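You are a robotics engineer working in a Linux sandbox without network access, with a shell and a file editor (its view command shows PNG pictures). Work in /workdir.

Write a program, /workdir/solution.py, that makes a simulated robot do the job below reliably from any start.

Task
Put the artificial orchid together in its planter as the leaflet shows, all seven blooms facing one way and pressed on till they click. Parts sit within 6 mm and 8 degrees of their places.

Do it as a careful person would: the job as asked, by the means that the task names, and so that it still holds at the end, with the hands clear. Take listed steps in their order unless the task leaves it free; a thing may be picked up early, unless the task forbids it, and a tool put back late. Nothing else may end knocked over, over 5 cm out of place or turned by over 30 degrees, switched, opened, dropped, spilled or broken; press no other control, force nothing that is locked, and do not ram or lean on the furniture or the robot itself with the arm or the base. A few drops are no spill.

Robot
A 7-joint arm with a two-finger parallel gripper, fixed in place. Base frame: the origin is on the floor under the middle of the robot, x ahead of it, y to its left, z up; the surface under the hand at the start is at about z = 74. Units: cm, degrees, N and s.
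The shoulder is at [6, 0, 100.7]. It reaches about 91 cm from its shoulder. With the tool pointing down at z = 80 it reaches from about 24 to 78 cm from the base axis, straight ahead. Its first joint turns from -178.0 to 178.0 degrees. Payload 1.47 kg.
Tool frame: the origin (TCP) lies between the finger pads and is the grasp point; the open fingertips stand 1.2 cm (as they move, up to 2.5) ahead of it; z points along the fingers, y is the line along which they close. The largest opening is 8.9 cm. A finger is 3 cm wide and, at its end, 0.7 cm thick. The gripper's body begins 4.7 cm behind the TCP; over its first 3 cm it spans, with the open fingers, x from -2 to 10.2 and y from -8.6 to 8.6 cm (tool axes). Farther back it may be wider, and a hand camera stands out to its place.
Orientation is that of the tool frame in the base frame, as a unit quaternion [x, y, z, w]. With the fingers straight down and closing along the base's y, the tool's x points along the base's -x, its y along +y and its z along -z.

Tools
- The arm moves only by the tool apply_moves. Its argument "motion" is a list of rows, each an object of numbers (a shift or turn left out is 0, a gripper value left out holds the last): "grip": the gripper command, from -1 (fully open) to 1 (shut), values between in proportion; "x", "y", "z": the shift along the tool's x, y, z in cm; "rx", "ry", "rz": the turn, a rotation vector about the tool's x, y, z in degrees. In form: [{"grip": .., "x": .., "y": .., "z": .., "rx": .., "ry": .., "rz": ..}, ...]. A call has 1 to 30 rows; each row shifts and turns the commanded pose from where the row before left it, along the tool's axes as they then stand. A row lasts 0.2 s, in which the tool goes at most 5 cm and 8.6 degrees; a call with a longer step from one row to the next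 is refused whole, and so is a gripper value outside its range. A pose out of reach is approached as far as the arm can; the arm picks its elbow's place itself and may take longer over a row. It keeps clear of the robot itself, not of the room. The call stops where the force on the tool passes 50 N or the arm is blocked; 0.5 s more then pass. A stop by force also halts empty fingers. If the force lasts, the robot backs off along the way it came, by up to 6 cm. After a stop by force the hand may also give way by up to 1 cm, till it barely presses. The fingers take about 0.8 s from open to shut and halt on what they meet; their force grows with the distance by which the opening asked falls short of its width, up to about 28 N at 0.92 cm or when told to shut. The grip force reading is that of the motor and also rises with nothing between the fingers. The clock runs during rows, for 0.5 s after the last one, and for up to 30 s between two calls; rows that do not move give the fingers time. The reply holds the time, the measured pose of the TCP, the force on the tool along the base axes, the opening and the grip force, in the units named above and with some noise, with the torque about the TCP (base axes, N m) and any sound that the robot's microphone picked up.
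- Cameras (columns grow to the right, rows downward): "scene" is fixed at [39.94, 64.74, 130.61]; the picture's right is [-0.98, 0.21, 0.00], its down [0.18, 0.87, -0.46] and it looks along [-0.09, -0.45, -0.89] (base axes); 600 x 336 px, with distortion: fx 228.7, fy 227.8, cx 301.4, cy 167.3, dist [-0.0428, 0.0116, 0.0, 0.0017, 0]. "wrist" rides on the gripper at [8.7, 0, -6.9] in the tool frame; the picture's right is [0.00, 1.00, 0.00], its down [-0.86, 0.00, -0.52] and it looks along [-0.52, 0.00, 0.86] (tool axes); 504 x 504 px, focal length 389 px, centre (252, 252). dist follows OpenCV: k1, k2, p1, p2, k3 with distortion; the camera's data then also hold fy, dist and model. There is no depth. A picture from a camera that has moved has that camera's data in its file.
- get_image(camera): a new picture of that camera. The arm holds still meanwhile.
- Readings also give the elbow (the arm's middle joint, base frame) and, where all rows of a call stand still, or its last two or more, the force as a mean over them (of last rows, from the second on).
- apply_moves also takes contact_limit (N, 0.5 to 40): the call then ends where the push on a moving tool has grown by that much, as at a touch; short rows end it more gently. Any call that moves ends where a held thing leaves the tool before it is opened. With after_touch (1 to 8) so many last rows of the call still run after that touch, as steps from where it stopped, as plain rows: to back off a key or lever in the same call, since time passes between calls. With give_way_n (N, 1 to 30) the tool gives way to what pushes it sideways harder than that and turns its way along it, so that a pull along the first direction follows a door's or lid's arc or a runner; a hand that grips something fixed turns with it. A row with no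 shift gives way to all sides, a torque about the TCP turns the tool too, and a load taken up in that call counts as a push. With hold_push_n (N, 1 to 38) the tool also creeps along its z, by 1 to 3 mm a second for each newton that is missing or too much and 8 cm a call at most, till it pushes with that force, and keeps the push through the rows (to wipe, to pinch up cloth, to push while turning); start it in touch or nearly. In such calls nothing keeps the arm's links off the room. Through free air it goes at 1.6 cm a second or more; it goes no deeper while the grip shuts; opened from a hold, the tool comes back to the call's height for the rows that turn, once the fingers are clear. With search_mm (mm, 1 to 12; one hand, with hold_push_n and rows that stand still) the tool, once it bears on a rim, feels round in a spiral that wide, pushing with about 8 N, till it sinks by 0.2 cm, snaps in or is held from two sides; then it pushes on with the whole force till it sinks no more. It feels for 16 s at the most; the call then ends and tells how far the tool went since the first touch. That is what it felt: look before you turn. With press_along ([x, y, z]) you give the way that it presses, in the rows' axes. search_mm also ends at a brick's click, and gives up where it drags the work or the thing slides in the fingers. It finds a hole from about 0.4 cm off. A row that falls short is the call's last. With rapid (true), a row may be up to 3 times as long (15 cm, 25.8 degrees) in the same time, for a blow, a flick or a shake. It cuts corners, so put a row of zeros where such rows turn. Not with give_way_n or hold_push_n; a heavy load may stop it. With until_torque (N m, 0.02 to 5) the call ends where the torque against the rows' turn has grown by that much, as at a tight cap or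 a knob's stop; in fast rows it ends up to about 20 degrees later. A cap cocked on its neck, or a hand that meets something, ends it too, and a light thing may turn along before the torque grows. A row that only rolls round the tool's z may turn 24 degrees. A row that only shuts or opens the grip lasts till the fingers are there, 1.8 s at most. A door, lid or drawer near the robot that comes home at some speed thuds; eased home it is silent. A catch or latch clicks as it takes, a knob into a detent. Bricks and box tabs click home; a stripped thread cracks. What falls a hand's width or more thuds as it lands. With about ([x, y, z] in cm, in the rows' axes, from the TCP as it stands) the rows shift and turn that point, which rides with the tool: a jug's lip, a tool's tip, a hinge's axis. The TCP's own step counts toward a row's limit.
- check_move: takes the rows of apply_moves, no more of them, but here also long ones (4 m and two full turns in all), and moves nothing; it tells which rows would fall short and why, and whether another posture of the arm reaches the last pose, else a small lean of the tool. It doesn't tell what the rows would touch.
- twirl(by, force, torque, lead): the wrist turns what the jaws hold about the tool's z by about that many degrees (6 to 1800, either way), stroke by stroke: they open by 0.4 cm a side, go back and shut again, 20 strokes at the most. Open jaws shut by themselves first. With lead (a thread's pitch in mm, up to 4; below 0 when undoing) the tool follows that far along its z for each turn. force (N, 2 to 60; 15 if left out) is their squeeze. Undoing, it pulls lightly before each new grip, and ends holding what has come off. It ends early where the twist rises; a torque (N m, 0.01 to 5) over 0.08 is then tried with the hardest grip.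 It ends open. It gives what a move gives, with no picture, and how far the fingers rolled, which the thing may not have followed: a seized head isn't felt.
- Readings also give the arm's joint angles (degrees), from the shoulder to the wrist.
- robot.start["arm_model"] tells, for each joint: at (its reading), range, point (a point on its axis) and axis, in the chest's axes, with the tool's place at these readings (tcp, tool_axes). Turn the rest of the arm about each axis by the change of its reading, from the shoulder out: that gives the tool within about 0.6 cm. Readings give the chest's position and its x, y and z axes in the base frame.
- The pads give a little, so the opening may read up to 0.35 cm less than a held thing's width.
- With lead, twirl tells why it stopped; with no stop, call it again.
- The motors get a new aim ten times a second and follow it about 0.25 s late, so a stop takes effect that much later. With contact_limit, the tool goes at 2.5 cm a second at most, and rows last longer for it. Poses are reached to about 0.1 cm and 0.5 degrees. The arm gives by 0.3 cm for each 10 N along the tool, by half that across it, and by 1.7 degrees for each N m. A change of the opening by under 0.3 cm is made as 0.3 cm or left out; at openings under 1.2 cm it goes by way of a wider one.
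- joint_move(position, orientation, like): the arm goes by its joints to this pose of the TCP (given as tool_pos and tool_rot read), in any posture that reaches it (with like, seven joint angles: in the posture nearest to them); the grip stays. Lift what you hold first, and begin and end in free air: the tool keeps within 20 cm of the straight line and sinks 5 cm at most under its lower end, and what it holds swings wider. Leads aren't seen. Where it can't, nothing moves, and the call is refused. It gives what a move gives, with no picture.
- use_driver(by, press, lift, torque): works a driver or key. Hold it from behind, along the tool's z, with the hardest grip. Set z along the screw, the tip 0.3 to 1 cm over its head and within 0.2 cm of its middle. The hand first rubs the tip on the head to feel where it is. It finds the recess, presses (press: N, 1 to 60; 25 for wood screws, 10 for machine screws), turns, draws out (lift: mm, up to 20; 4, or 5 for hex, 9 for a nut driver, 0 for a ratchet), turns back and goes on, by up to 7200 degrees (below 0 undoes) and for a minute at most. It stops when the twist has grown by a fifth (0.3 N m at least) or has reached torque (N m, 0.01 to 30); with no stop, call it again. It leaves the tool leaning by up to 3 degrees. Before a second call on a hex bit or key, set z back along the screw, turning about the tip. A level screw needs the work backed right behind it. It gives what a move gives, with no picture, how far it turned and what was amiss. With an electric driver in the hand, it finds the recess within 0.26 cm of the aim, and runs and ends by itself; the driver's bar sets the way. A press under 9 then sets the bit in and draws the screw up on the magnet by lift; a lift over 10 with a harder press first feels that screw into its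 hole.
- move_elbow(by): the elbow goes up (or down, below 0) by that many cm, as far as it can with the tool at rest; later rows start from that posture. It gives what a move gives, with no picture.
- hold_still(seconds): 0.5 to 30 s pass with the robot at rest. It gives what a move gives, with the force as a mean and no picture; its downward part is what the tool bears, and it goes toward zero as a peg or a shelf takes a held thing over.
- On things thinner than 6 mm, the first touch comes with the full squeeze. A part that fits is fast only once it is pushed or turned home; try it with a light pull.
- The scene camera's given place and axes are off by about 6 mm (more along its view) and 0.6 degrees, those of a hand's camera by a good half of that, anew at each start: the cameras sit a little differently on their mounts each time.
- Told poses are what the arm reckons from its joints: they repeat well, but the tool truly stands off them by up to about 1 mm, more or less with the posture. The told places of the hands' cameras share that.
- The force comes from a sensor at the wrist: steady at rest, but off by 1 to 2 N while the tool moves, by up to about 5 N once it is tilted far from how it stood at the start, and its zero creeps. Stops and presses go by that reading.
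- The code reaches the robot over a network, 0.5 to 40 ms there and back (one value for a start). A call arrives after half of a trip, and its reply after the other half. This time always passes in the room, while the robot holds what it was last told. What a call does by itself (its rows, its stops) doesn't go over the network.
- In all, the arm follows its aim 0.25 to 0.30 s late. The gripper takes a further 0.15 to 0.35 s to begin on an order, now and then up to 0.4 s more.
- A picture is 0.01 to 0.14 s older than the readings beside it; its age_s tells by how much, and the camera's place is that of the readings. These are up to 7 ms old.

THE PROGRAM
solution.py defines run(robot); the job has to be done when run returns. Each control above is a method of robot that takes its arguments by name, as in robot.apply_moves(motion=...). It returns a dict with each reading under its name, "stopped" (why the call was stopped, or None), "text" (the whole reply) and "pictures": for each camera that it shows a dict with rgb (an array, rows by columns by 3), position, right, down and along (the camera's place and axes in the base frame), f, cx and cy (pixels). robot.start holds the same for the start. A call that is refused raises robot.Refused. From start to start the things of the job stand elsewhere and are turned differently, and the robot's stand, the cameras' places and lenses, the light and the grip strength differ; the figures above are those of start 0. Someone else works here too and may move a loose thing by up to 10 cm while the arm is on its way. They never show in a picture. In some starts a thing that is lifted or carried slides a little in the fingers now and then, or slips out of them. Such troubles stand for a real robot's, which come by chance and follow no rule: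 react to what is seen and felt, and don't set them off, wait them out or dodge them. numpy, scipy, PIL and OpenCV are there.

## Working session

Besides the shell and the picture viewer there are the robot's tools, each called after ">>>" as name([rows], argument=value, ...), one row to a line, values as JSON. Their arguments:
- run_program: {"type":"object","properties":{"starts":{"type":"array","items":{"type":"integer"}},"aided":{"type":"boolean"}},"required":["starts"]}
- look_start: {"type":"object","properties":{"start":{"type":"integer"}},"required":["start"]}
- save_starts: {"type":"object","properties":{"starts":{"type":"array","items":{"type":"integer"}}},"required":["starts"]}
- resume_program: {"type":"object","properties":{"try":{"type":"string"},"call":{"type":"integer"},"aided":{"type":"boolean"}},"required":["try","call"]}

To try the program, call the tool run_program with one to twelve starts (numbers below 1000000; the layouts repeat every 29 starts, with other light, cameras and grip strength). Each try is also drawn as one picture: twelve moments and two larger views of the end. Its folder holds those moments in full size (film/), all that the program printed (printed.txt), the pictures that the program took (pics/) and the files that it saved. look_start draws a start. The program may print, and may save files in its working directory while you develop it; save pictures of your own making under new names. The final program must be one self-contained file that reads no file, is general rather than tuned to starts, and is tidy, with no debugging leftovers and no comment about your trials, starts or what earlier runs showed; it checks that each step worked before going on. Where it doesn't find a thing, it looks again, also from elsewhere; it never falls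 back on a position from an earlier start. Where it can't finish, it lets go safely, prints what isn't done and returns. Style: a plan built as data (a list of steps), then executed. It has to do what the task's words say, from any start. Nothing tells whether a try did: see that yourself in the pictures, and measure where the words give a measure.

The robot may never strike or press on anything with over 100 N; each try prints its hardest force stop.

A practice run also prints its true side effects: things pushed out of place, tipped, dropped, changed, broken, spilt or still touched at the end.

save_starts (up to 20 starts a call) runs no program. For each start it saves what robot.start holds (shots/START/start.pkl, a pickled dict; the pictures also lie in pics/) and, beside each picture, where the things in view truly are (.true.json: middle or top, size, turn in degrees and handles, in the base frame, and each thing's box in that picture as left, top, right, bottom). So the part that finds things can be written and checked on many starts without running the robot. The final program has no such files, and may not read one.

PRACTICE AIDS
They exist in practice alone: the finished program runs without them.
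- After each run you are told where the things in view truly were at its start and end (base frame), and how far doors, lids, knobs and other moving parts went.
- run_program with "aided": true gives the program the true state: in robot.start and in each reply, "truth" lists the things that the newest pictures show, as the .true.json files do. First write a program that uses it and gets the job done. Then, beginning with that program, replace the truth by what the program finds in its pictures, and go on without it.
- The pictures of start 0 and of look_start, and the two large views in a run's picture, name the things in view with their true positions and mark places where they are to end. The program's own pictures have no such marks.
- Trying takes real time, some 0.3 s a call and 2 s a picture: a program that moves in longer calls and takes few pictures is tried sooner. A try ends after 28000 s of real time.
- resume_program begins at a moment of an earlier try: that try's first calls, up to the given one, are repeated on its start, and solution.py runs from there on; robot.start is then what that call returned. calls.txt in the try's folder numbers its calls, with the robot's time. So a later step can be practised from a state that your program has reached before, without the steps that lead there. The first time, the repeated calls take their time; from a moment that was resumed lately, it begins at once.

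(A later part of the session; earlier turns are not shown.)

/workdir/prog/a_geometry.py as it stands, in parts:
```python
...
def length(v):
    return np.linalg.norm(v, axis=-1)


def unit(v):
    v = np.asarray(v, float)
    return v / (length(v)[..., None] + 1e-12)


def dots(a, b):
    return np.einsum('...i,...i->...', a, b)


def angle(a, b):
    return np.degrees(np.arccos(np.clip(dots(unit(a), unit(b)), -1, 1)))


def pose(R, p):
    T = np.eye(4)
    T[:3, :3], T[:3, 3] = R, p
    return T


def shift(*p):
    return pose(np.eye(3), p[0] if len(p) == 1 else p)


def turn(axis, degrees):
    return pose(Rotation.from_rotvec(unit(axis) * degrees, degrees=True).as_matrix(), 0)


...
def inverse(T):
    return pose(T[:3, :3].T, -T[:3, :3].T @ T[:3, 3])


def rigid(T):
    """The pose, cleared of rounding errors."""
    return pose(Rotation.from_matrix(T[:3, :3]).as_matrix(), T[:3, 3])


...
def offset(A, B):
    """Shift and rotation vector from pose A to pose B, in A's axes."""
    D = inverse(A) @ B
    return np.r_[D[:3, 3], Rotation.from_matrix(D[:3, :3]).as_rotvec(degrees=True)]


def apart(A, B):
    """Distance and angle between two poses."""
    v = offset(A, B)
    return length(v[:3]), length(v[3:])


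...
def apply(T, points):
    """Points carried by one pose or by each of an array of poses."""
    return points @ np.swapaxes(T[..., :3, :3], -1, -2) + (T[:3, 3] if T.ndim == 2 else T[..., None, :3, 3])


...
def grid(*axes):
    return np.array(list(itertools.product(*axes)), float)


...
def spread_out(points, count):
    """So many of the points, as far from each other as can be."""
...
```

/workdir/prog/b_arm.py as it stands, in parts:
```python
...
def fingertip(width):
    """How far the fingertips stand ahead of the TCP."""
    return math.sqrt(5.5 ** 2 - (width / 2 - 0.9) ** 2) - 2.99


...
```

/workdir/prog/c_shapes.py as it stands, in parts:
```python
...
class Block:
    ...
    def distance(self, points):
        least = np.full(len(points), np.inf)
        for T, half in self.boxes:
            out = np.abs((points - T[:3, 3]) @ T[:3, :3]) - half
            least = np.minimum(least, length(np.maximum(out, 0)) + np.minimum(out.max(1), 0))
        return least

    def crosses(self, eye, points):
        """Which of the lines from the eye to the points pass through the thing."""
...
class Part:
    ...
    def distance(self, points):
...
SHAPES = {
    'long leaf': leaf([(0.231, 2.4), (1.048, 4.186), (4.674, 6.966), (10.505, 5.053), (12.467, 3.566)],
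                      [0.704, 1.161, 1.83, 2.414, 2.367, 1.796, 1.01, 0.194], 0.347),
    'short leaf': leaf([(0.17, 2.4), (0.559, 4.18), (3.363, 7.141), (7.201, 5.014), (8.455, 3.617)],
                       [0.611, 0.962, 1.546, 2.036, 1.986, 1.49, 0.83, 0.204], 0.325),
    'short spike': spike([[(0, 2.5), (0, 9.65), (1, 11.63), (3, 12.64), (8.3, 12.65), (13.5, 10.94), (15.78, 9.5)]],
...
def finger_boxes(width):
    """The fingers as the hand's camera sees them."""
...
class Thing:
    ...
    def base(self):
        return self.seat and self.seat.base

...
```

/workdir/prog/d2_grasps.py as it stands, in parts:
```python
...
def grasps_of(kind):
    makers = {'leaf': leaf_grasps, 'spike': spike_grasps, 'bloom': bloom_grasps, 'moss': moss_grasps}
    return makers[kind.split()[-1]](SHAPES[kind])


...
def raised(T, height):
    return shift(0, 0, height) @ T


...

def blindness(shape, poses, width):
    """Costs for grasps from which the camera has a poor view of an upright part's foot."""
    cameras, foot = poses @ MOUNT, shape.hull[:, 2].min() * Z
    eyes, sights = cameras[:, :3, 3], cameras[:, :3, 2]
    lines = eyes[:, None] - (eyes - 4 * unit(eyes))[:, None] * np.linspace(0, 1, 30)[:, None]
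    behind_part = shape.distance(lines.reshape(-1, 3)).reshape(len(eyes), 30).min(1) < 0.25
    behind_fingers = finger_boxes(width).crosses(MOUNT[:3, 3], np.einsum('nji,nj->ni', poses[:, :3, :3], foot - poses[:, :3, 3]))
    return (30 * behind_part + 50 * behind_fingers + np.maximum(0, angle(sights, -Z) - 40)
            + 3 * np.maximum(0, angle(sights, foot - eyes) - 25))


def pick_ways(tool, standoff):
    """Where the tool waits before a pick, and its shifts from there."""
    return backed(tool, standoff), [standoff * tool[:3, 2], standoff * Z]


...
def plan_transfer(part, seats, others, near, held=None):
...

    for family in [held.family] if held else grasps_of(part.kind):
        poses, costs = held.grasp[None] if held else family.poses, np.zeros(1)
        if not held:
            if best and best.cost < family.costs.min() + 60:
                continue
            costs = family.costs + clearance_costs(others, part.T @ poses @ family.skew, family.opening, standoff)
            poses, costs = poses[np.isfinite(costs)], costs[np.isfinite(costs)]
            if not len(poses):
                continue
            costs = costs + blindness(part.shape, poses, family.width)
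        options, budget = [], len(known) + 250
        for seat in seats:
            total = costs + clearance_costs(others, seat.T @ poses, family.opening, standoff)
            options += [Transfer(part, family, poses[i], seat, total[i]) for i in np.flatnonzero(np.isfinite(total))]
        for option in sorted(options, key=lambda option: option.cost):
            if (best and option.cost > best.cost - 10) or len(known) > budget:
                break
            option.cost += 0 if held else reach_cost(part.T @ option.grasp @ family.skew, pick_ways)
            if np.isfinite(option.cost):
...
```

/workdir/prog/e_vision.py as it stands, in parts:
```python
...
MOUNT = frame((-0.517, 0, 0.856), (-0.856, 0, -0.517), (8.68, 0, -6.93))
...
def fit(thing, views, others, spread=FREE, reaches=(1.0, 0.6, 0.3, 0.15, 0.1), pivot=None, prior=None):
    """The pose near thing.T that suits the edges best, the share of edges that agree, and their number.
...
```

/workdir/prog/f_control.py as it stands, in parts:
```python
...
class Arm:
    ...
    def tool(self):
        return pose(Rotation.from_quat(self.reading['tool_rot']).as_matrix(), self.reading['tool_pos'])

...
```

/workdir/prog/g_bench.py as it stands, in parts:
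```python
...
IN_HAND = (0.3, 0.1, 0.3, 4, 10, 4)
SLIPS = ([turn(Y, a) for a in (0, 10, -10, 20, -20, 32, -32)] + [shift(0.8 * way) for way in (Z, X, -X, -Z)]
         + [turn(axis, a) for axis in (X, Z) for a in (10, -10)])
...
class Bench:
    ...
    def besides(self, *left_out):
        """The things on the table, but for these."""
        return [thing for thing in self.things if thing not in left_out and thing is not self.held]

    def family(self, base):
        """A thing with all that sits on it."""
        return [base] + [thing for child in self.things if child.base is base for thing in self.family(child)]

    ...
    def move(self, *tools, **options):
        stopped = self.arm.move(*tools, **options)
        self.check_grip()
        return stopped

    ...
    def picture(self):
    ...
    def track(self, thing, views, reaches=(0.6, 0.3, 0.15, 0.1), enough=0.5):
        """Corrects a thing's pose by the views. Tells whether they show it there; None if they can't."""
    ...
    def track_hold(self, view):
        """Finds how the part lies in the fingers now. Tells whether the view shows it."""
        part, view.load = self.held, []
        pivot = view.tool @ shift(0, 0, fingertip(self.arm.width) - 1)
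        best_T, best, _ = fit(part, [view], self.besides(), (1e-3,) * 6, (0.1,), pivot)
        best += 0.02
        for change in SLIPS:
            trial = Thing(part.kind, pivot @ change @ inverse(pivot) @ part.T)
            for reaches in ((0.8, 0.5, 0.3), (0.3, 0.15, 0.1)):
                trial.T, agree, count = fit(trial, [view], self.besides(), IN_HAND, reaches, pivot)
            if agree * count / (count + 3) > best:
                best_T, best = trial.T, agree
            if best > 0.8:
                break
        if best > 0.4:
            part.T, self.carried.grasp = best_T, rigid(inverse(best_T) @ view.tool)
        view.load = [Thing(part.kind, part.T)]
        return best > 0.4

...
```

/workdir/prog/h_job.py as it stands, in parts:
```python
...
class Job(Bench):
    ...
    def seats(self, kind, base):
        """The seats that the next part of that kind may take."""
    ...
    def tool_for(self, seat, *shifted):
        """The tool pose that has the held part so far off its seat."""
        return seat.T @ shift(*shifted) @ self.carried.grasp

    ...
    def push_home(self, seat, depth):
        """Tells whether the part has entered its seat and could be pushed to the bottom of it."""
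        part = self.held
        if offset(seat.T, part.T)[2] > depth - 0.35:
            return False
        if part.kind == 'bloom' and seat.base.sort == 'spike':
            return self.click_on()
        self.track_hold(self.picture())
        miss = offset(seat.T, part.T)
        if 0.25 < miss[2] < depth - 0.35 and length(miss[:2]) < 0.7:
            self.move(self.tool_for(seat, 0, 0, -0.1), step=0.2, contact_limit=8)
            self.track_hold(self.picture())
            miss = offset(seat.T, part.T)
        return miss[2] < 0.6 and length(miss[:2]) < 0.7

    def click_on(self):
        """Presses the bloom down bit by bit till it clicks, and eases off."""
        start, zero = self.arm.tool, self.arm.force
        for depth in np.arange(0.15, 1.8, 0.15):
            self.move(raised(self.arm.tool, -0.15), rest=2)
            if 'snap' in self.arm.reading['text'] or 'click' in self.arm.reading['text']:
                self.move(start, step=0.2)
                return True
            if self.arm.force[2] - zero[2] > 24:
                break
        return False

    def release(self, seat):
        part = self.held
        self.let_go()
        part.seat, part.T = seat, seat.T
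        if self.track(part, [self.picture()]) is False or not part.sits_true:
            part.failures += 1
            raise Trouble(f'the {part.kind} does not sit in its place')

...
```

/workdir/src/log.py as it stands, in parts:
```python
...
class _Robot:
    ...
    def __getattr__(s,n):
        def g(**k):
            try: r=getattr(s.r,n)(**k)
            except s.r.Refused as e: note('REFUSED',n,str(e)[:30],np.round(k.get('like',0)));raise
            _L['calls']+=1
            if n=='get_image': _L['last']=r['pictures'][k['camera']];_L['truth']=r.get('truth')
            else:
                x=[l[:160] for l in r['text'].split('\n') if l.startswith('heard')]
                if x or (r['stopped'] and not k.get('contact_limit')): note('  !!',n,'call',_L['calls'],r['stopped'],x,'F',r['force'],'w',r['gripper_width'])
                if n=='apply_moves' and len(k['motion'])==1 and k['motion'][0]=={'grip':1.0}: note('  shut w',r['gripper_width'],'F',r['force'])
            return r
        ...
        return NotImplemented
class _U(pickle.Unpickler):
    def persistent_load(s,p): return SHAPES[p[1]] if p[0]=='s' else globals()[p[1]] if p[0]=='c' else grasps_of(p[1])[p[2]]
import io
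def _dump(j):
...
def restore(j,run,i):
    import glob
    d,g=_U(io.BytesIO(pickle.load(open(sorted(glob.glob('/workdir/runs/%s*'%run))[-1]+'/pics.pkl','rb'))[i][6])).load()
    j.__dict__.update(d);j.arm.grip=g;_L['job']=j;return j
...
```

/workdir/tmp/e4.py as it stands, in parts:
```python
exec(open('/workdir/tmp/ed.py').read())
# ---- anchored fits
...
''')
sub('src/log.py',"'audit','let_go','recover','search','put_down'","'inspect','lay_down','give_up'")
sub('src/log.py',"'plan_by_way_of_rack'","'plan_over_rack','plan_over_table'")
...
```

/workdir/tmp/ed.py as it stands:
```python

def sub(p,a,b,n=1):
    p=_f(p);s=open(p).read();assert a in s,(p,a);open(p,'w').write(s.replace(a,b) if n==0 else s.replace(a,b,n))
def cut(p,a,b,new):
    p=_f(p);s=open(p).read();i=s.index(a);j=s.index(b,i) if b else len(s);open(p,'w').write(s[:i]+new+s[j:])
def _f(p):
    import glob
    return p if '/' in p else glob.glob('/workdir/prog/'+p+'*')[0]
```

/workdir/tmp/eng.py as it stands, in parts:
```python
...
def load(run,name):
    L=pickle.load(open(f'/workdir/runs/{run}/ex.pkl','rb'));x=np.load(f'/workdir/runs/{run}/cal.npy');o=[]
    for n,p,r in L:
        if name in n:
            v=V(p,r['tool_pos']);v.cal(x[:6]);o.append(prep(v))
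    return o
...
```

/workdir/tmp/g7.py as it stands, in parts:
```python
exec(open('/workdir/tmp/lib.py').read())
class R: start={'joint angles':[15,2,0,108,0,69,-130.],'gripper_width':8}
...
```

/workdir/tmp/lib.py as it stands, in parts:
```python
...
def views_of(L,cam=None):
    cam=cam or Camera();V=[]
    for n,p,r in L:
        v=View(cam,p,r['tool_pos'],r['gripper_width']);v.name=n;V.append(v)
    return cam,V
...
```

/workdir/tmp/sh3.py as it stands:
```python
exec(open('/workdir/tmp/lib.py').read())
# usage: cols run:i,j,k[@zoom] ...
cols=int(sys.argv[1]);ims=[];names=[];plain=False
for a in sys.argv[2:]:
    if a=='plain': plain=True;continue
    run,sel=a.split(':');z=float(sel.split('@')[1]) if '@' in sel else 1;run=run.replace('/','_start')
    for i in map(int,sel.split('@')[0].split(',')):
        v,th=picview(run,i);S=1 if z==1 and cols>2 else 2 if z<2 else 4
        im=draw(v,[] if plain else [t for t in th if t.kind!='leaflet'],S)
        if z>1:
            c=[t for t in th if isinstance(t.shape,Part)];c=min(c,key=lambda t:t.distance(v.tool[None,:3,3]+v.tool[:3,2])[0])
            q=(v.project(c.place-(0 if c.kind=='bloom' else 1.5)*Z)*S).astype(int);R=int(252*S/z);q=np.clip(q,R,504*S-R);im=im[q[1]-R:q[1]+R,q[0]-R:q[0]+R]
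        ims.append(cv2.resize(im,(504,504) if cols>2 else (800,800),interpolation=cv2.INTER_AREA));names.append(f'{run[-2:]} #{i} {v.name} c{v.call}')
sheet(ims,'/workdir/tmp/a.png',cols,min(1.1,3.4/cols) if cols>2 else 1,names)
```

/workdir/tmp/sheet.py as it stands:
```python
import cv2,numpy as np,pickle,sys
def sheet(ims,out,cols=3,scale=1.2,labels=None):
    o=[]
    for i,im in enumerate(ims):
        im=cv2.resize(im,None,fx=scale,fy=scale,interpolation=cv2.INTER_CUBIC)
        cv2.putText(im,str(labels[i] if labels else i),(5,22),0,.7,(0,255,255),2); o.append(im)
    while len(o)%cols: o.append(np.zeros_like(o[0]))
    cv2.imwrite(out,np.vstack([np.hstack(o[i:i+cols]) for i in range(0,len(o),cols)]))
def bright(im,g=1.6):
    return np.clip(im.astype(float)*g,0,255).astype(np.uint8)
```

View /workdir/runs/033_start49/film.png

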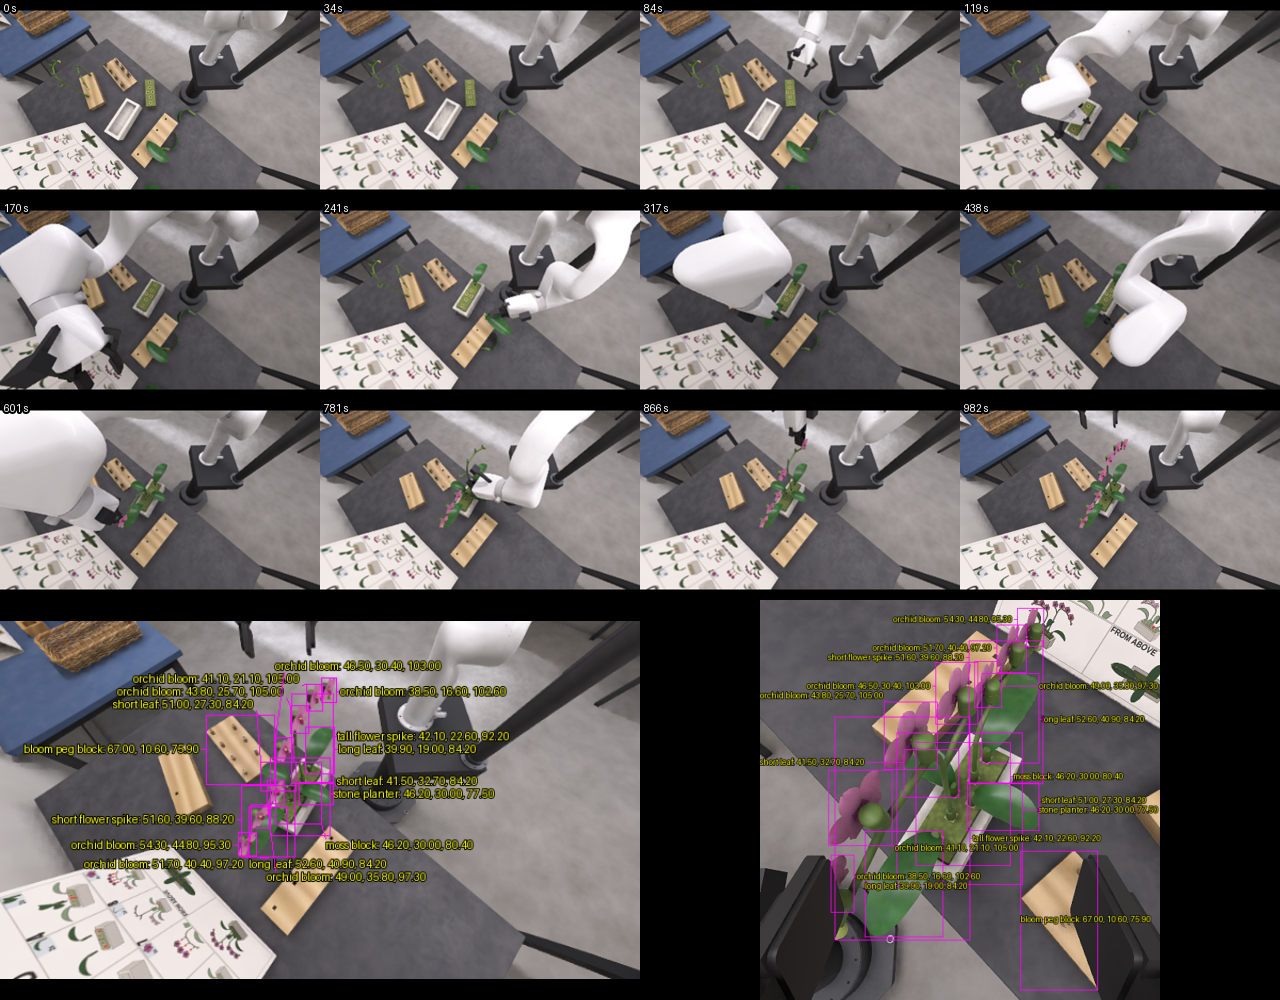

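```bash
cd /workdir && awk '$1>=455 && $1<=530' runs/033_start30/log.txt | cut -c1-170 | head -50; echo; awk '$1>=330 && $1<=385' runs/033_start35/log.txt | cut -c1-190 | head -40
```

```text
 456.1      move 2 left [ 0.01  0.03 -0.08] F [ 0.3 -0.2  0.8] w 0.59 STOP
 457.1      #63 track_hold short spike True ((0.95, 105), (0.94, 105), 3) [-0. -0. -0.] [ 0.  0. -0.] err [ 0.  -0.   0.1]
 457.1    push_home seat:moss[-3.0,0.0,0.0]180 2.27 -> True 
 457.1    release seat:moss[-3.0,0.0,0.0]180
 457.1       SEATED short spike bend moss [ 0.03  0.05 -0.02  0.36 -0.16  0.14]
 461.2      #64 track short spike True (0.87, 123) [ 0.07 -0.08 -0.02] [-0.1  1.1  0.1] err [-0.  -0.   0.1]
 461.2  fit_parts bloom short spike 3
 461.2    plan bloom[50.7,22.5,77.1] [1] -> <bloom[50.7,22.5,77.1] cap0 lean 12/15 seat:short spike[13.5,0.0,11.8]90 cost 58> 
 461.2   choose bloom [1] -> <bloom[50.7,22.5,77.1] cap0 lean 12/15 seat:short spike[13.5,0.0,11.8]90 cost 58> 
 461.2   pick <bloom[50.7,22.5,77.1] cap0 lean 12/15 seat:short spike[13.5,0.0,11.8]90 cost 58>
 468.0     #65 track bloom rack True (1.0, 27) [ 0.   -0.   -0.03] [ 0. -0.  0.] err [-0.   0.  -1.3]
 468.0     #65 track bloom True (0.75, 93) [-0.05 -0.    0.02] [-0.2 -1.9  0.7] err [-0.2 -0.1 -0.1]
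 470.9      move 4 left [ 0.04 -0.02 -0.04] F [ 0.6 -0.3  0.1] w 2.69 
 470.9      shut w 1.44 F [0.8, -0.2, 0.3]
 474.7     #66 track_hold bloom True ((0.53, 40), (0.82, 45), 3) [ 0.14 -0.02  0.03] [ 3.9  0.2 -1.8] err [-0.2 -0.1 -0.1]
 474.7    plan bloom[50.7,22.5,80.1] [1] -> <bloom[50.7,22.5,80.1] cap0 lean 15/15 seat:short spike[13.5,0.0,11.8]90 cost 25> 
 474.7   choose bloom [1] -> <bloom[50.7,22.5,80.1] cap0 lean 15/15 seat:short spike[13.5,0.0,11.8]90 cost 25> 
 474.7   place seat:short spike[13.5,0.0,11.8]90
 483.0     #67 track_hold bloom True ((0.74, 43), (0.77, 44), 31) [ 0. -0. -0.] [ 0.  0. -0.] err [ 0.   0.2 -0.1]
 483.0     #67 track short spike True (0.97, 216) [-0.07  0.09 -0.  ] [ 0.3  0.3 -0. ] err [-0.1  0.   0.1]
 486.4     #68 track_hold bloom True ((0.74, 43), (0.77, 43), 31) [ 0. -0. -0.] [ 0.  0. -0.] err [ 0.   0.2 -0. ]
 486.4     #68 track short spike True (0.97, 464) [ 0.02 -0.02  0.01] [ 0.  -0.  -0.1] err [-0.   0.   0.1]
 489.9     #69 track_hold bloom True ((0.72, 43), (0.75, 44), 31) [ 0. -0. -0.] [ 0.  0. -0.] err [-0.   0.2 -0. ]
 489.9     #69 track short spike True (0.95, 660) [-0.02  0.02 -0.02] [0.  0.1 0.1] err [-0.   0.   0.1]
 493.8      move 2 left [-0.09  0.   -0.18] F [ 0.6 -0.2  1.3] w 1.44 STOP
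 493.8     click_on
 495.0        move  left [-0.05  0.02 -0.07] F [ 1.  -0.3  2.2] w 1.44 
 496.2        move  left [-0.05  0.   -0.09] F [ 1.5 -0.6  3.2] w 1.44 
 497.4        move  left [ 0.01  0.08 -0.14] F [ 2.1 -0.8  4.1] w 1.44 
 498.6        move  left [-0.1  -0.02 -0.03] F [ 2.  -0.6  4.3] w 1.44 
 499.8        move  left [ 0.    0.04 -0.1 ] F [ 3.1 -0.8  5.7] w 1.44 
 501.0        move  left [-0.05  0.02 -0.07] F [ 3.5 -0.7  6.3] w 1.44 
 502.2        move  left [ 0.01 -0.05 -0.14] F [ 3.6 -0.9  7.1] w 1.44 
 503.4        move  left [-0.04  0.06 -0.1 ] F [ 3.7 -1.   8.1] w 1.44 
 504.6        move  left [-0.07 -0.02 -0.07] F [ 3.5 -1.1  8.8] w 1.44 
 505.8        move  left [-0.02  0.03 -0.09] F [ 4.3 -1.2  9.2] w 1.44 
 506.9        move  left [-0.03 -0.03 -0.1 ] F [ 4.7 -1.3 10.4] w 1.44 
 508.1        move  left [-0.05  0.   -0.09] F [ 4.5 -1.5 11.7] w 1.44 
 508.1    push_home seat:short spike[13.5,0.0,11.8]90 0.89 -> False 
 513.1     #70 track_hold bloom True ((0.74, 43), (0.78, 46), 31) [ 0. -0. -0.] [ 0.  0. -0.] err [-0.   0.2 -0.1]
 513.1     #70 track short spike True (0.96, 242) [-0.05 -0.02  0.01] [-0.2 -0.2 -0.2] err [-0.  -0.1  0.1]
 516.7     #71 track_hold bloom True ((0.72, 43), (0.76, 42), 31) [ 0. -0. -0.] [ 0.  0. -0.] err [-0.   0.2 -0. ]
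 516.7     #71 track short spike True (0.94, 432) [-0.02  0.01 -0.02] [-0.   0.2  0.2] err [-0.  -0.1  0.1]
 520.4      move 2 left [-0.01 -0.02 -0.25] F [ 1.2 -0.2  1. ] w 1.44 STOP
 520.4     click_on
 521.5        move  left [-0.03  0.02 -0.11] F [ 1.8 -0.4  1.9] w 1.44 
 522.8        move  left [-0.08 -0.01 -0.07] F [ 2.6 -0.8  3.4] w 1.44 
 524.0        move  left [-0.02  0.1  -0.11] F [ 3.  -0.8  4.3] w 1.44 
 525.1        move  left [-0.05 -0.06 -0.1 ] F [ 3.1 -0.8  4.8] w 1.44 
 526.3        move  left [-0.04  0.   -0.07] F [ 3.7 -1.   5.8] w 1.44 

 330.3      #50 track_hold short leaf True ((0.87, 158), (0.88, 162), 3) [-0.  0. -0.] [ 0. -0. -0.] err [ 0.1 -0.1  0.2]
 330.3    push_home seat:moss[0.0,1.4,0.0]90 2.27 -> True 
 330.3    release seat:moss[0.0,1.4,0.0]90
 330.3       SEATED short leaf faces moss [-0.05 -0.09  0.08 -0.08  0.25  0.02]
 334.4      #51 track short leaf True (0.87, 205) [-0.01 -0.02  0.02] [0.4 1.  0.4] err [ 0.1 -0.2  0.1]
 334.4    plan short leaf[27.5,39.1,74.9] [1] -> <short leaf[27.5,39.1,74.9] faces0 lean 11/68 seat:moss[0.0,-1.4,0.0]-90 cost 272> (2s)
 334.4   choose short leaf [1] -> <short leaf[27.5,39.1,74.9] faces0 lean 11/68 seat:moss[0.0,-1.4,0.0]-90 cost 272> (2s)
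 334.4   pick <short leaf[27.5,39.1,74.9] faces0 lean 11/68 seat:moss[0.0,-1.4,0.0]-90 cost 272>
 348.0     #52 track short leaf True (1.0, 206) [ 0.1  -0.01  0.04] [-0.3  0.1 -0.7] err [0.2 0.1 0.1]
 351.2      move 4 left [ 0.05  0.1  -0.02] F [0.4 0.2 0.3] w 2.21 
 351.2      shut w 0.88 F [0.6, 0.4, 0.9]
 355.3     #53 track_hold short leaf True ((0.25, 162), (0.95, 155), 3) [-0.32 -0.21  0.77] [ 5.8  0.6 -2.9] err [ 0.1  0.1 -0. ]
 355.3    plan short leaf[27.3,38.8,80.2] [1] -> None 
 355.3     plan short leaf[27.3,38.8,80.2] [16] -> <short leaf[27.3,38.8,80.2] faces0 lean 10/73 seat:leaf rack[-3.7,-2.0,0.0]90 cost 67> 
 355.3    plan_over_rack short leaf[27.3,38.8,80.2] [1] -> <short leaf[27.3,38.8,80.2] faces0 lean 10/73 seat:leaf rack[-3.7,-2.0,0.0]90 cost 110> 
 355.3   choose short leaf [1] -> <short leaf[27.3,38.8,80.2] faces0 lean 10/73 seat:leaf rack[-3.7,-2.0,0.0]90 cost 110> 
 355.3   place seat:leaf rack[-3.7,-2.0,0.0]90
 369.4     #54 track_hold short leaf True ((0.83, 154), (0.87, 154), 3) [0. 0. 0.] [0. 0. 0.] err [ 0.1 -0.1  0.1]
 369.4     #54 track leaf rack True (1.0, 56) [-0.06 -0.03 -0.01] [ 0.  -0.1 -0.5] err [ 0.  -0.1  0. ]
 371.9     #55 track_hold short leaf True ((0.84, 154), (0.85, 155), 3) [0. 0. 0.] [0. 0. 0.] err [0.2 0.  0.1]
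 371.9     #55 track leaf rack True (1.0, 91) [ 0.01  0.01 -0.  ] [ 0. -0. -0.] err [ 0. -0.  0.]
 374.8     #56 track_hold short leaf True ((0.77, 154), (0.88, 156), 3) [ 0.21  0.07 -0.09] [ 0.2 -0.1  1. ] err [ 0.3  0.1 -0. ]
 374.8     #56 track leaf rack True (1.0, 147) [-0.    0.01  0.  ] [-0. -0. -0.] err [ 0. -0.  0.]
 377.0      move 2 left [ 0.04  0.06 -2.24] F [ 0.3  0.5 -0.1] w 0.88 STOP
```

```bash
cd /workdir && grep -B1 "snap" runs/033_start49/log.txt | grep -o "F \[.*\]" | paste - - | cut -c1-100; awk '$1>=360 && $1<=440' runs/033_start33/log.txt | grep -E "track|move|feel" | cut -c1-150 | head -24; python tmp/sh3.py 4 033/35:53,54,56,58 033/33:54,55,57,59
```

```text
F [ 3.5  5.5 10.8]	F [3.1, 6.2, 12.1]
F [ 0.2  0.4 11.1]	F [-0.2, 0.1, 11.9]
F [ 1.6  2.3 11.1]	F [1.7, 2.8, 11.4]
F [ 1.4  1.1 11.8]	F [1.4, 1.4, 12.5]
F [-4.1 -6.9 14.9]	F [-4.3, -7.5, 15.8]
F [-0.9 -1.1 14. ]	F [-1.3, -1.5, 15.8]
F [-2.1 -4.2 14.1]	F [-2.4, -4.6, 15.2]
 363.9      #51 track short leaf True (0.97, 174) [-0.02 -0.05  0.02] [0.3 1.4 0.2] err [ 0.  -0.1  0.1]
 383.1     #52 track short leaf True (1.0, 187) [-0.    0.01  0.01] [-0.5 -0.2 -0.1] err [0.1 0.  0. ]
 386.4      move 4 left [-0.09  0.01  0.06] F [0.4 0.1 0.4] w 2.16 
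 390.5     #53 track_hold short leaf True ((0.17, 118), (0.87, 105), 23) [0.28 0.97 0.76] [  4.2 -10.3  15.6] err [-0.  -0.2  0.7]
 402.7     #54 track_hold short leaf True ((0.74, 106), (0.88, 92), 11) [ 0.03  0.04 -0.02] [-8.6 -1.1  6.6] err [-1.  -1.1  0.2]
 402.7     #54 track leaf rack True (1.0, 54) [-0.01 -0.   -0.03] [ 0. -0.  0.] err [-0. -0.  0.]
 405.4     #55 track_hold short leaf True ((0.92, 88), (0.93, 85), 3) [ 0. -0. -0.] [0. 0. 0.] err [-1.  -1.   0.4]
 405.4     #55 track leaf rack True (1.0, 120) [ 0.01  0.01 -0.  ] [ 0. -0.  0.] err [ 0. -0. -0.]
 408.1     #56 track_hold short leaf True ((0.93, 88), (0.94, 85), 3) [-0.  0. -0.] [-0.  0. -0.] err [-1.1 -0.9  0.4]
 408.1     #56 track leaf rack True (1.0, 163) [-0.  0. -0.] [ 0.  0. -0.] err [-0. -0. -0.]
 410.3      move 2 left [-0.02 -0.05 -2.36] F [0.1 0.2 0.4] w 0.8 STOP
 427.5      feel 17s ['[-0.14, 0.13, -0.1]']
 432.0     #57 track_hold short leaf True ((0.64, 88), (0.94, 84), 3) [ 0.   -0.11  0.06] [-1.2  1.3  0.8] err [-1.2 -1.1  0.4]
 432.0     #57 track leaf rack True (1.0, 61) [-0.03 -0.21  0.  ] [-0.   0.  -1.2] err [-0. -0.  0.]
 434.9     #58 track_hold short leaf True ((0.93, 86), (0.92, 87), 3) [-0.  0. -0.] [-0. -0. -0.] err [-1.1 -1.   0.4]
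 434.9     #58 track leaf rack True (1.0, 103) [ 0.   -0.01  0.01] [-0.   0.  -0.1] err [-0. -0.  0.]
 437.1      move 2 left [-0.08 -0.07 -2.32] F [0.6 0.6 0.6] w 0.8 STOP
```

View /workdir/tmp/a.png

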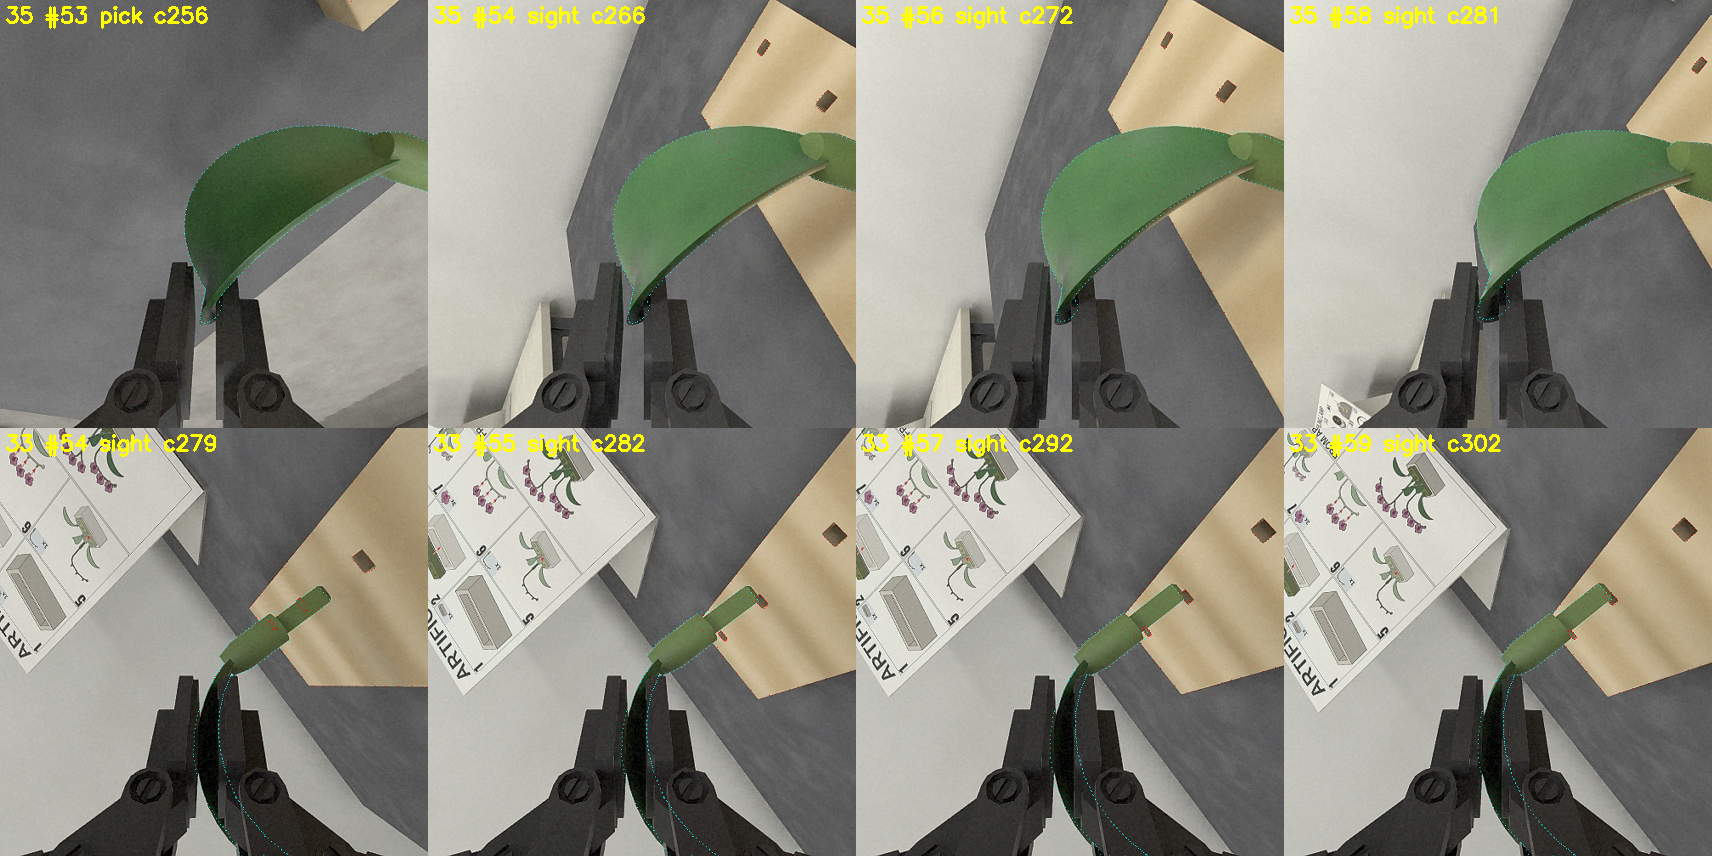

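```bash
cd /workdir && cat > tmp/c3.py <<'E'
exec(open('/workdir/tmp/lib.py').read())
import io,re
_L={'job':None}
src=open('src/log.py').read();exec(src[src.index('class _U('):src.index('import io')])
def settle(G,skin,width=0.9):
    slopes=grid(*[np.arange(-0.3,0.31,0.02)]*2)
    for _ in range(3):
        pads=G@shift(0,0,fingertip(width)-1);P=apply(inverse(pads),skin)
        P=P[(np.abs(P[:,0])<1.5)&(P[:,2]<1)&(P[:,2]>-2.7)&(np.abs(P[:,1])<2)]
        h=P[:,1]-slopes@P[:,::2].T;w=np.ptp(h,axis=1)/np.sqrt(1+dots(slopes,slopes));k=w.argmin();a,b=slopes[k]
        n=unit([-a,1,-b]);G=pads@shift(0,(h[k].max()+h[k].min())/2,0)@turn(np.cross(Y,n),angle(Y,n))@shift(0,0,1-fingertip(width))
    return G,w[k]
for d in sorted(glob.glob('runs/03[23]*')):
    P=pickle.load(open(d+'/pics.pkl','rb'))
    for i,p in enumerate(P):
        if p[0]!='pick': continue
        c=None
        try:
            fam=[]
            class U(_U):
                def persistent_load(s,q):
                    if q[0]=='g': fam.append(q[2])
                    return super().persistent_load(q)
            J=U(io.BytesIO(p[6])).load()[0];J0=U(io.BytesIO(P[i-1][6])).load()[0]
        except Exception as e: print(e);continue
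        c=J['carried']
        if c.family.name!='faces': continue
        part=min([t for t in J0['things'] if t.kind==c.part.kind],key=lambda t:length(t.place-c.part.place))
        r=p[2];tool=raised(pose(Rotation.from_quat(r['tool_rot']).as_matrix(),r['tool_pos']),-4.5)
        G0=inverse(part.T)@tool;G1,w=settle(G0,part.shape.skin);pv=shift(0,0,fingertip(.9)-1)
        print(d[5:],i,part.kind[:5],'w %.2f/%.2f'%(w,r['gripper_width']),'pred',offset(G0@pv,G1@pv).round(1)[[1,3,5]],'fit',offset(G0@pv,c.grasp@pv).round(1)[[1,3,5]],'inplane',offset(G0@pv,c.grasp@pv).round(1)[[0,2,4]])
E
python tmp/c3.py
```

```text
032_start30 44 short w 0.45/1.01 pred [ 0.  -1.1  0. ] fit [-0.2  1.4  0.9] inplane [ 0.1 -0.1 -3.5]
032_start33 27 long  w 0.44/1.08 pred [-0.   1.1  0. ] fit [ 0.3 -7.8  2.9] inplane [-0.1  0.   0.2]
032_start33 45 short w 0.46/1.04 pred [-0.  -1.1  0. ] fit [-0.3  3.3  0.6] inplane [ 0.  -0.1 -2.1]
032_start33 52 short w 0.44/1.00 pred [-0.   1.1  1.1] fit [ 0.2 -3.3  0.7] inplane [-0.  -0.2  3.4]
032_start35 27 long  w 0.48/1.04 pred [-0. -0.  0.] fit [ 0.2 -8.   4.2] inplane [-0.1 -0.1  0.6]
032_start35 43 short w 0.44/0.99 pred [-0.  -2.3  1.1] fit [-0.2  2.4  1.3] inplane [ 0.1 -0.1 -4.3]
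032_start35 50 short w 0.44/0.99 pred [0.  1.1 1.1] fit [ 0.2 -1.7  1.5] inplane [-0.1 -0.1  2.9]
032_start39 24 long  w 0.49/0.93 pred [-0.1 -1.1  0. ] fit [  0.  -10.1   4.7] inplane [-0.  -0.1 -0.5]
032_start44 29 long  w 0.47/0.91 pred [-0.  -0.  -1.1] fit [  0.1 -10.2   4.2] inplane [-0.1 -0.   0.5]
032_start44 40 short w 0.67/1.01 pred [-0.1 -3.4  1.1] fit [  0.  -13.7   5.2] inplane [-0.  -0.1  0.1]
033_start30 45 short w 0.45/1.01 pred [0.  1.1 0. ] fit [ 0.2 -1.8 -0.2] inplane [-0.  -0.2  3. ]
033_start33 28 long  w 0.47/1.04 pred [ 0. -0.  0.] fit [  0.3 -10.2   3.2] inplane [-0.  -0.1 -0.1]
033_start33 46 short w 0.45/1.00 pred [0.1 1.1 0. ] fit [ 0.3 -3.   0.7] inplane [-0.1 -0.1  2.5]
033_start33 53 short w 0.62/0.80 pred [0.  7.9 0. ] fit [-0.3 15.9  0.2] inplane [-0.4  0.6 10.6]
033_start35 28 long  w 0.48/0.88 pred [-0.  -1.1 -1.1] fit [  0.1 -12.1   3.8] inplane [ 0.  -0.1 -0.1]
033_start35 46 short w 0.46/1.04 pred [-0.  -1.1  0. ] fit [-0.2  1.4  1.1] inplane [-0.  -0.1 -1.4]
033_start35 53 short w 0.45/0.88 pred [-0.1  1.1  1.1] fit [-0.2  6.3 -1.1] inplane [-0.1 -0.2 -0.3]
033_start49 30 long  w 0.60/0.92 pred [ 0.  25.8  2.2] fit [-0.3 32.3  9.1] inplane [-0.1  0.2  9.1]
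033_start49 48 short w 0.69/0.99 pred [-0.1  8.   2.3] fit [-0.4 12.1  9.1] inplane [-0.2  0.5 -6.5]
033_start49 72 short w 0.63/0.99 pred [-0.1 -4.6  0. ] fit [ -0.  -14.    4.9] inplane [-0.  -0.1 -0.6]
```

```bash
cd /workdir && awk '$1>=385 && $1<=440' runs/033_start49/log.txt | grep -E "short leaf|move|feel" | cut -c1-150 | head -12; python tmp/sh3.py 4 033/49:52,53,54,67
```

```text
 385.2      move 2 left [-0.07 -0.01 -0.69] F [ 0.2  0.9 -0.2] w 0.99 STOP
 386.2      #52 track_hold short leaf True ((0.65, 162), (0.69, 170), 31) [-0.01 -0.   -0.03] [ 0.6 -0.3 -0.3] err [-0.1 -0.  -0. ]
 388.6       move 8 left [ 0.01 -0.05 -0.08] F [0.1 0.9 2.2] w 0.99 
 389.6      #53 track_hold short leaf True ((0.61, 161), (0.62, 164), 31) [ 0. -0.  0.] [-0.  0. -0.] err [-0. -0.  0.]
 389.6       SEATED short leaf faces leaf rack [ 0.01 -0.   -0.    0.13  0.34 -0.13]
 394.4      #54 track short leaf False (0.49, 222) [0. 0. 0.] [0. 0. 0.] err [ 0.1 -0.1  0.1]
 394.4     TROUBLE the short leaf does not sit in its place
 426.1    #63 track short leaf True (0.98, 317) [-0.05  0.03  0.  ] [-0.2  1.1  0.2] err [ 0.  -0.   0.1]
 426.1    #63 track short leaf True (0.9, 786) [-0.01 -0.01  0.04] [ 0.1  0.2 -0.5] err [ 0.  -0.   0.1]
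 426.1  fit_parts short leaf moss 2
 426.1    plan short leaf[22.3,38.7,74.9] [2] -> <short leaf[22.3,38.7,74.9] faces0 lean 7/72 seat:moss[0.0,1.4,0.0]90 cost 182> 
 426.1    plan short leaf[42.4,47.7,77.0] [2] -> <short leaf[42.4,47.7,77.0] edges0 lean 1/0 seat:moss[0.0,1.4,0.0]90 cost 15> 
```

View /workdir/tmp/a.png

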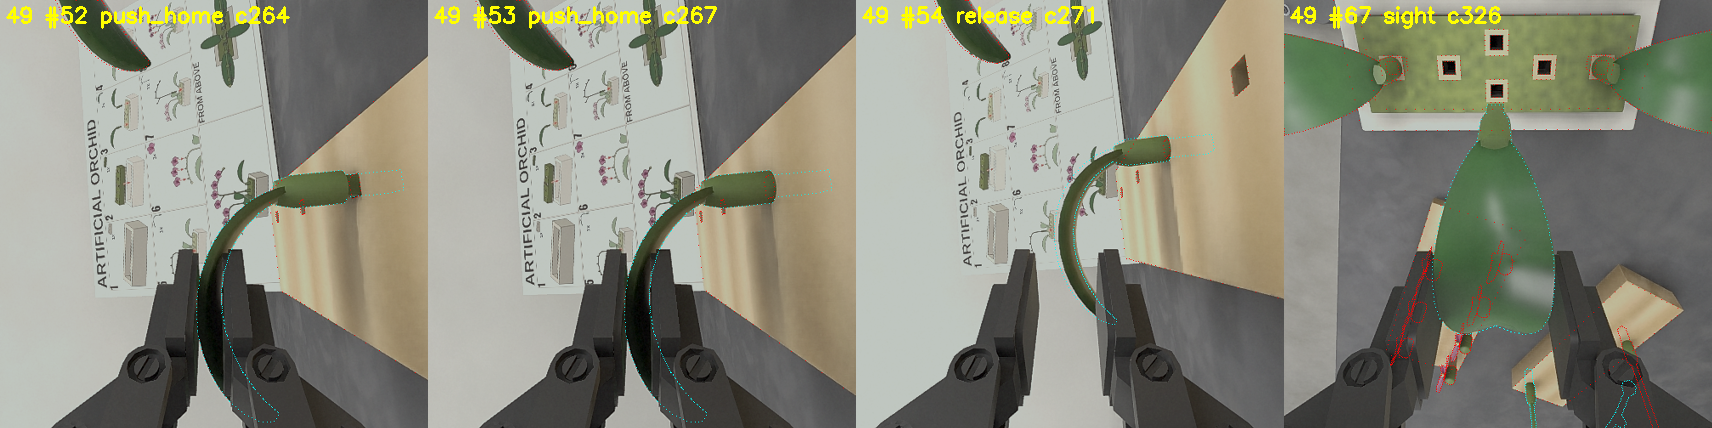

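```bash
cd /workdir && cat > tmp/e5.py <<'E'
exec(open('/workdir/tmp/ed.py').read())
cut('d2','def blindness','def pick_ways','''def blindness(shape, poses, width):
    """Costs for grasps from which the camera has a poor view of an upright part and its foot."""
    cameras, foot = poses @ MOUNT, shape.hull[:, 2].min() * Z
    eyes = cameras[:, :3, 3]
    lines = eyes[:, None] - (eyes - 4 * unit(eyes))[:, None] * np.linspace(0, 1, 30)[:, None]
    behind_part = shape.distance(lines.reshape(-1, 3)).reshape(len(eyes), 30).min(1) < 0.25
    in_hand = apply(np.linalg.inv(poses), np.r_[[foot], spread_out(shape.skin, 24)])
    seen = apply(inverse(MOUNT), in_hand)
    shown = (np.abs(seen[..., :2]).max(-1) < 0.6 * seen[..., 2]) & (seen[..., 2] > 6)
    shown &= ~finger_boxes(width).crosses(MOUNT[:3, 3], in_hand.reshape(-1, 3)).reshape(shown.shape)
    return (30 * behind_part + 150 * ~shown[:, 0] + 400 * np.maximum(0, 0.55 - shown.mean(1))
            + 3 * np.maximum(0, angle(foot - eyes, -Z) - 50) + 2 * np.maximum(0, angle(seen[:, 0], Z) - 22))


''')
sub('d2','''            if not len(poses):
                continue
            costs = costs + blindness(part.shape, poses, family.width)
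''','''        if not len(poses) or not seats:
            continue
        if seats[0].base.kind != 'room':
            costs = costs + blindness(part.shape, poses, family.width)
''')
cut('g_','        best_T, best, _ = fit(','        view.load = [Thing(part.kind, part.T)]\n        return','''        best_T, best, _ = fit(part, [view], self.besides(), (1e-3,) * 6, (0.1,), pivot)
        for change in SLIPS:
            trial = Thing(part.kind, pivot @ change @ inverse(pivot) @ part.T)
            trial.T = fit(trial, [view], self.besides(), IN_HAND, (0.8, 0.5, 0.3), pivot)[0]
            T, agree, count = fit(trial, [view], self.besides(), IN_HAND, (0.3, 0.15, 0.1), pivot)
            score = agree * count / (count + 3) - 0.12 * apart(T, part.T)[0]
            if score > best:
                best_T, best = T, score
            if best > 0.75:
                break
        if best > 0.35:
            part.T, self.carried.grasp = best_T, rigid(inverse(best_T) @ view.tool)
''')
sub('g_','return best > 0.4','return best > 0.35')
sub('h_','self.move(self.tool_for(seat, 0, 0, -0.1), step=0.2, contact_limit=8)','self.move(raised(self.arm.tool, -miss[2] - 0.1), step=0.2, contact_limit=8)')
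sub('h_','''        for depth in np.arange(0.15, 1.8, 0.15):
            self.move(raised(self.arm.tool, -0.15), rest=2)''','''        for _ in range(16):
            self.move(raised(self.arm.tool, -0.2), rest=2)''')
sub('h_','self.track(part, [self.picture()]) is False or not part.sits_true','self.track(part, [self.picture()], enough=0.35) is False or not part.sits_true')
E
python tmp/e5.py; cat > tmp/c4.py <<'E'
exec(open('/workdir/tmp/lib.py').read())
for k in ('long leaf','short leaf','short spike','tall spike','bloom','moss'):
  for f in grasps_of(k)[:3]:
    b=blindness(SHAPES[k],f.poses,f.width);lean=angle(f.poses[:,:3,2],-Z)
    print(k,f.name,[ '%d:%.0f+%.0f'%(a,f.costs[m][(b+f.costs)[m].argmin()],b[m][(b+f.costs)[m].argmin()]) for a in range(0,91,15) if (m:=abs(lean-a)<7.5).any()])
E
python tmp/c4.py; (python tmp/g7.py $(seq 29 43) > tmp/o1.txt &  python tmp/g7.py $(seq 44 57) > tmp/o2.txt; wait); cat tmp/o1.txt tmp/o2.txt | sed 's/([0-9]*s)//g'
```

```text
long leaf edges ['0:0+4', '15:2+0', '30:4+0', '45:7+30', '60:9+30', '75:11+30', '90:14+30']
long leaf faces ['60:79+0', '75:70+19', '90:118+24']
long leaf collar ['15:82+74', '30:70+0', '45:70+0', '60:70+0', '75:70+0', '90:70+0']
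short leaf edges ['0:0+0', '15:2+0', '30:4+0', '45:12+18', '60:9+30', '75:11+30', '90:14+30']
short leaf faces ['60:79+0', '75:79+1', '90:88+13']
short leaf collar ['15:82+30', '30:79+0', '45:70+0', '60:70+0', '75:70+0', '90:70+0']
short spike bend ['0:3+0', '15:3+0', '30:10+0', '45:17+9', '60:21+0', '75:24+12', '90:33+139']
short spike stem ['30:62+0', '45:60+9', '60:60+0', '75:60+7', '90:60+14']
tall spike bend ['0:4+0', '15:4+2', '30:14+0', '45:11+30', '60:20+34', '75:32+18', '90:26+186']
tall spike stem ['30:72+60', '45:60+69', '60:72+60', '75:65+69', '90:65+91']
bloom cap ['0:10+0', '15:22+0', '30:36+0', '45:47+0', '60:54+0', '75:53+0', '90:54+0']
moss sides ['0:0+0', '15:15+0']
moss sides ['0:0+0', '15:15+0']Traceback (most recent call last):
  File "/workdir/tmp/g7.py", line 16, in <module>
    j=scene(s);moss=j.the('moss');out=[]
  File "/workdir/tmp/g7.py", line 11, in scene
    g=j.better_place(moss,j.family(pl))
  File "/workdir/prog/h_job.py", line 277, in better_place
    moss, others = transfer.part, self.besides(self.the('room'), *movers)
                   ^^^^^^^^^^^^^
AttributeError: 'Thing' object has no attribute 'part'
Traceback (most recent call last):
  File "/workdir/tmp/g7.py", line 16, in <module>
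    j=scene(s);moss=j.the('moss');out=[]
  File "/workdir/tmp/g7.py", line 11, in scene
    g=j.better_place(moss,j.family(pl))
  File "/workdir/prog/h_job.py", line 277, in better_place
    moss, others = transfer.part, self.besides(self.the('room'), *movers)
                   ^^^^^^^^^^^^^
AttributeError: 'Thing' object has no attribute 'part'
```

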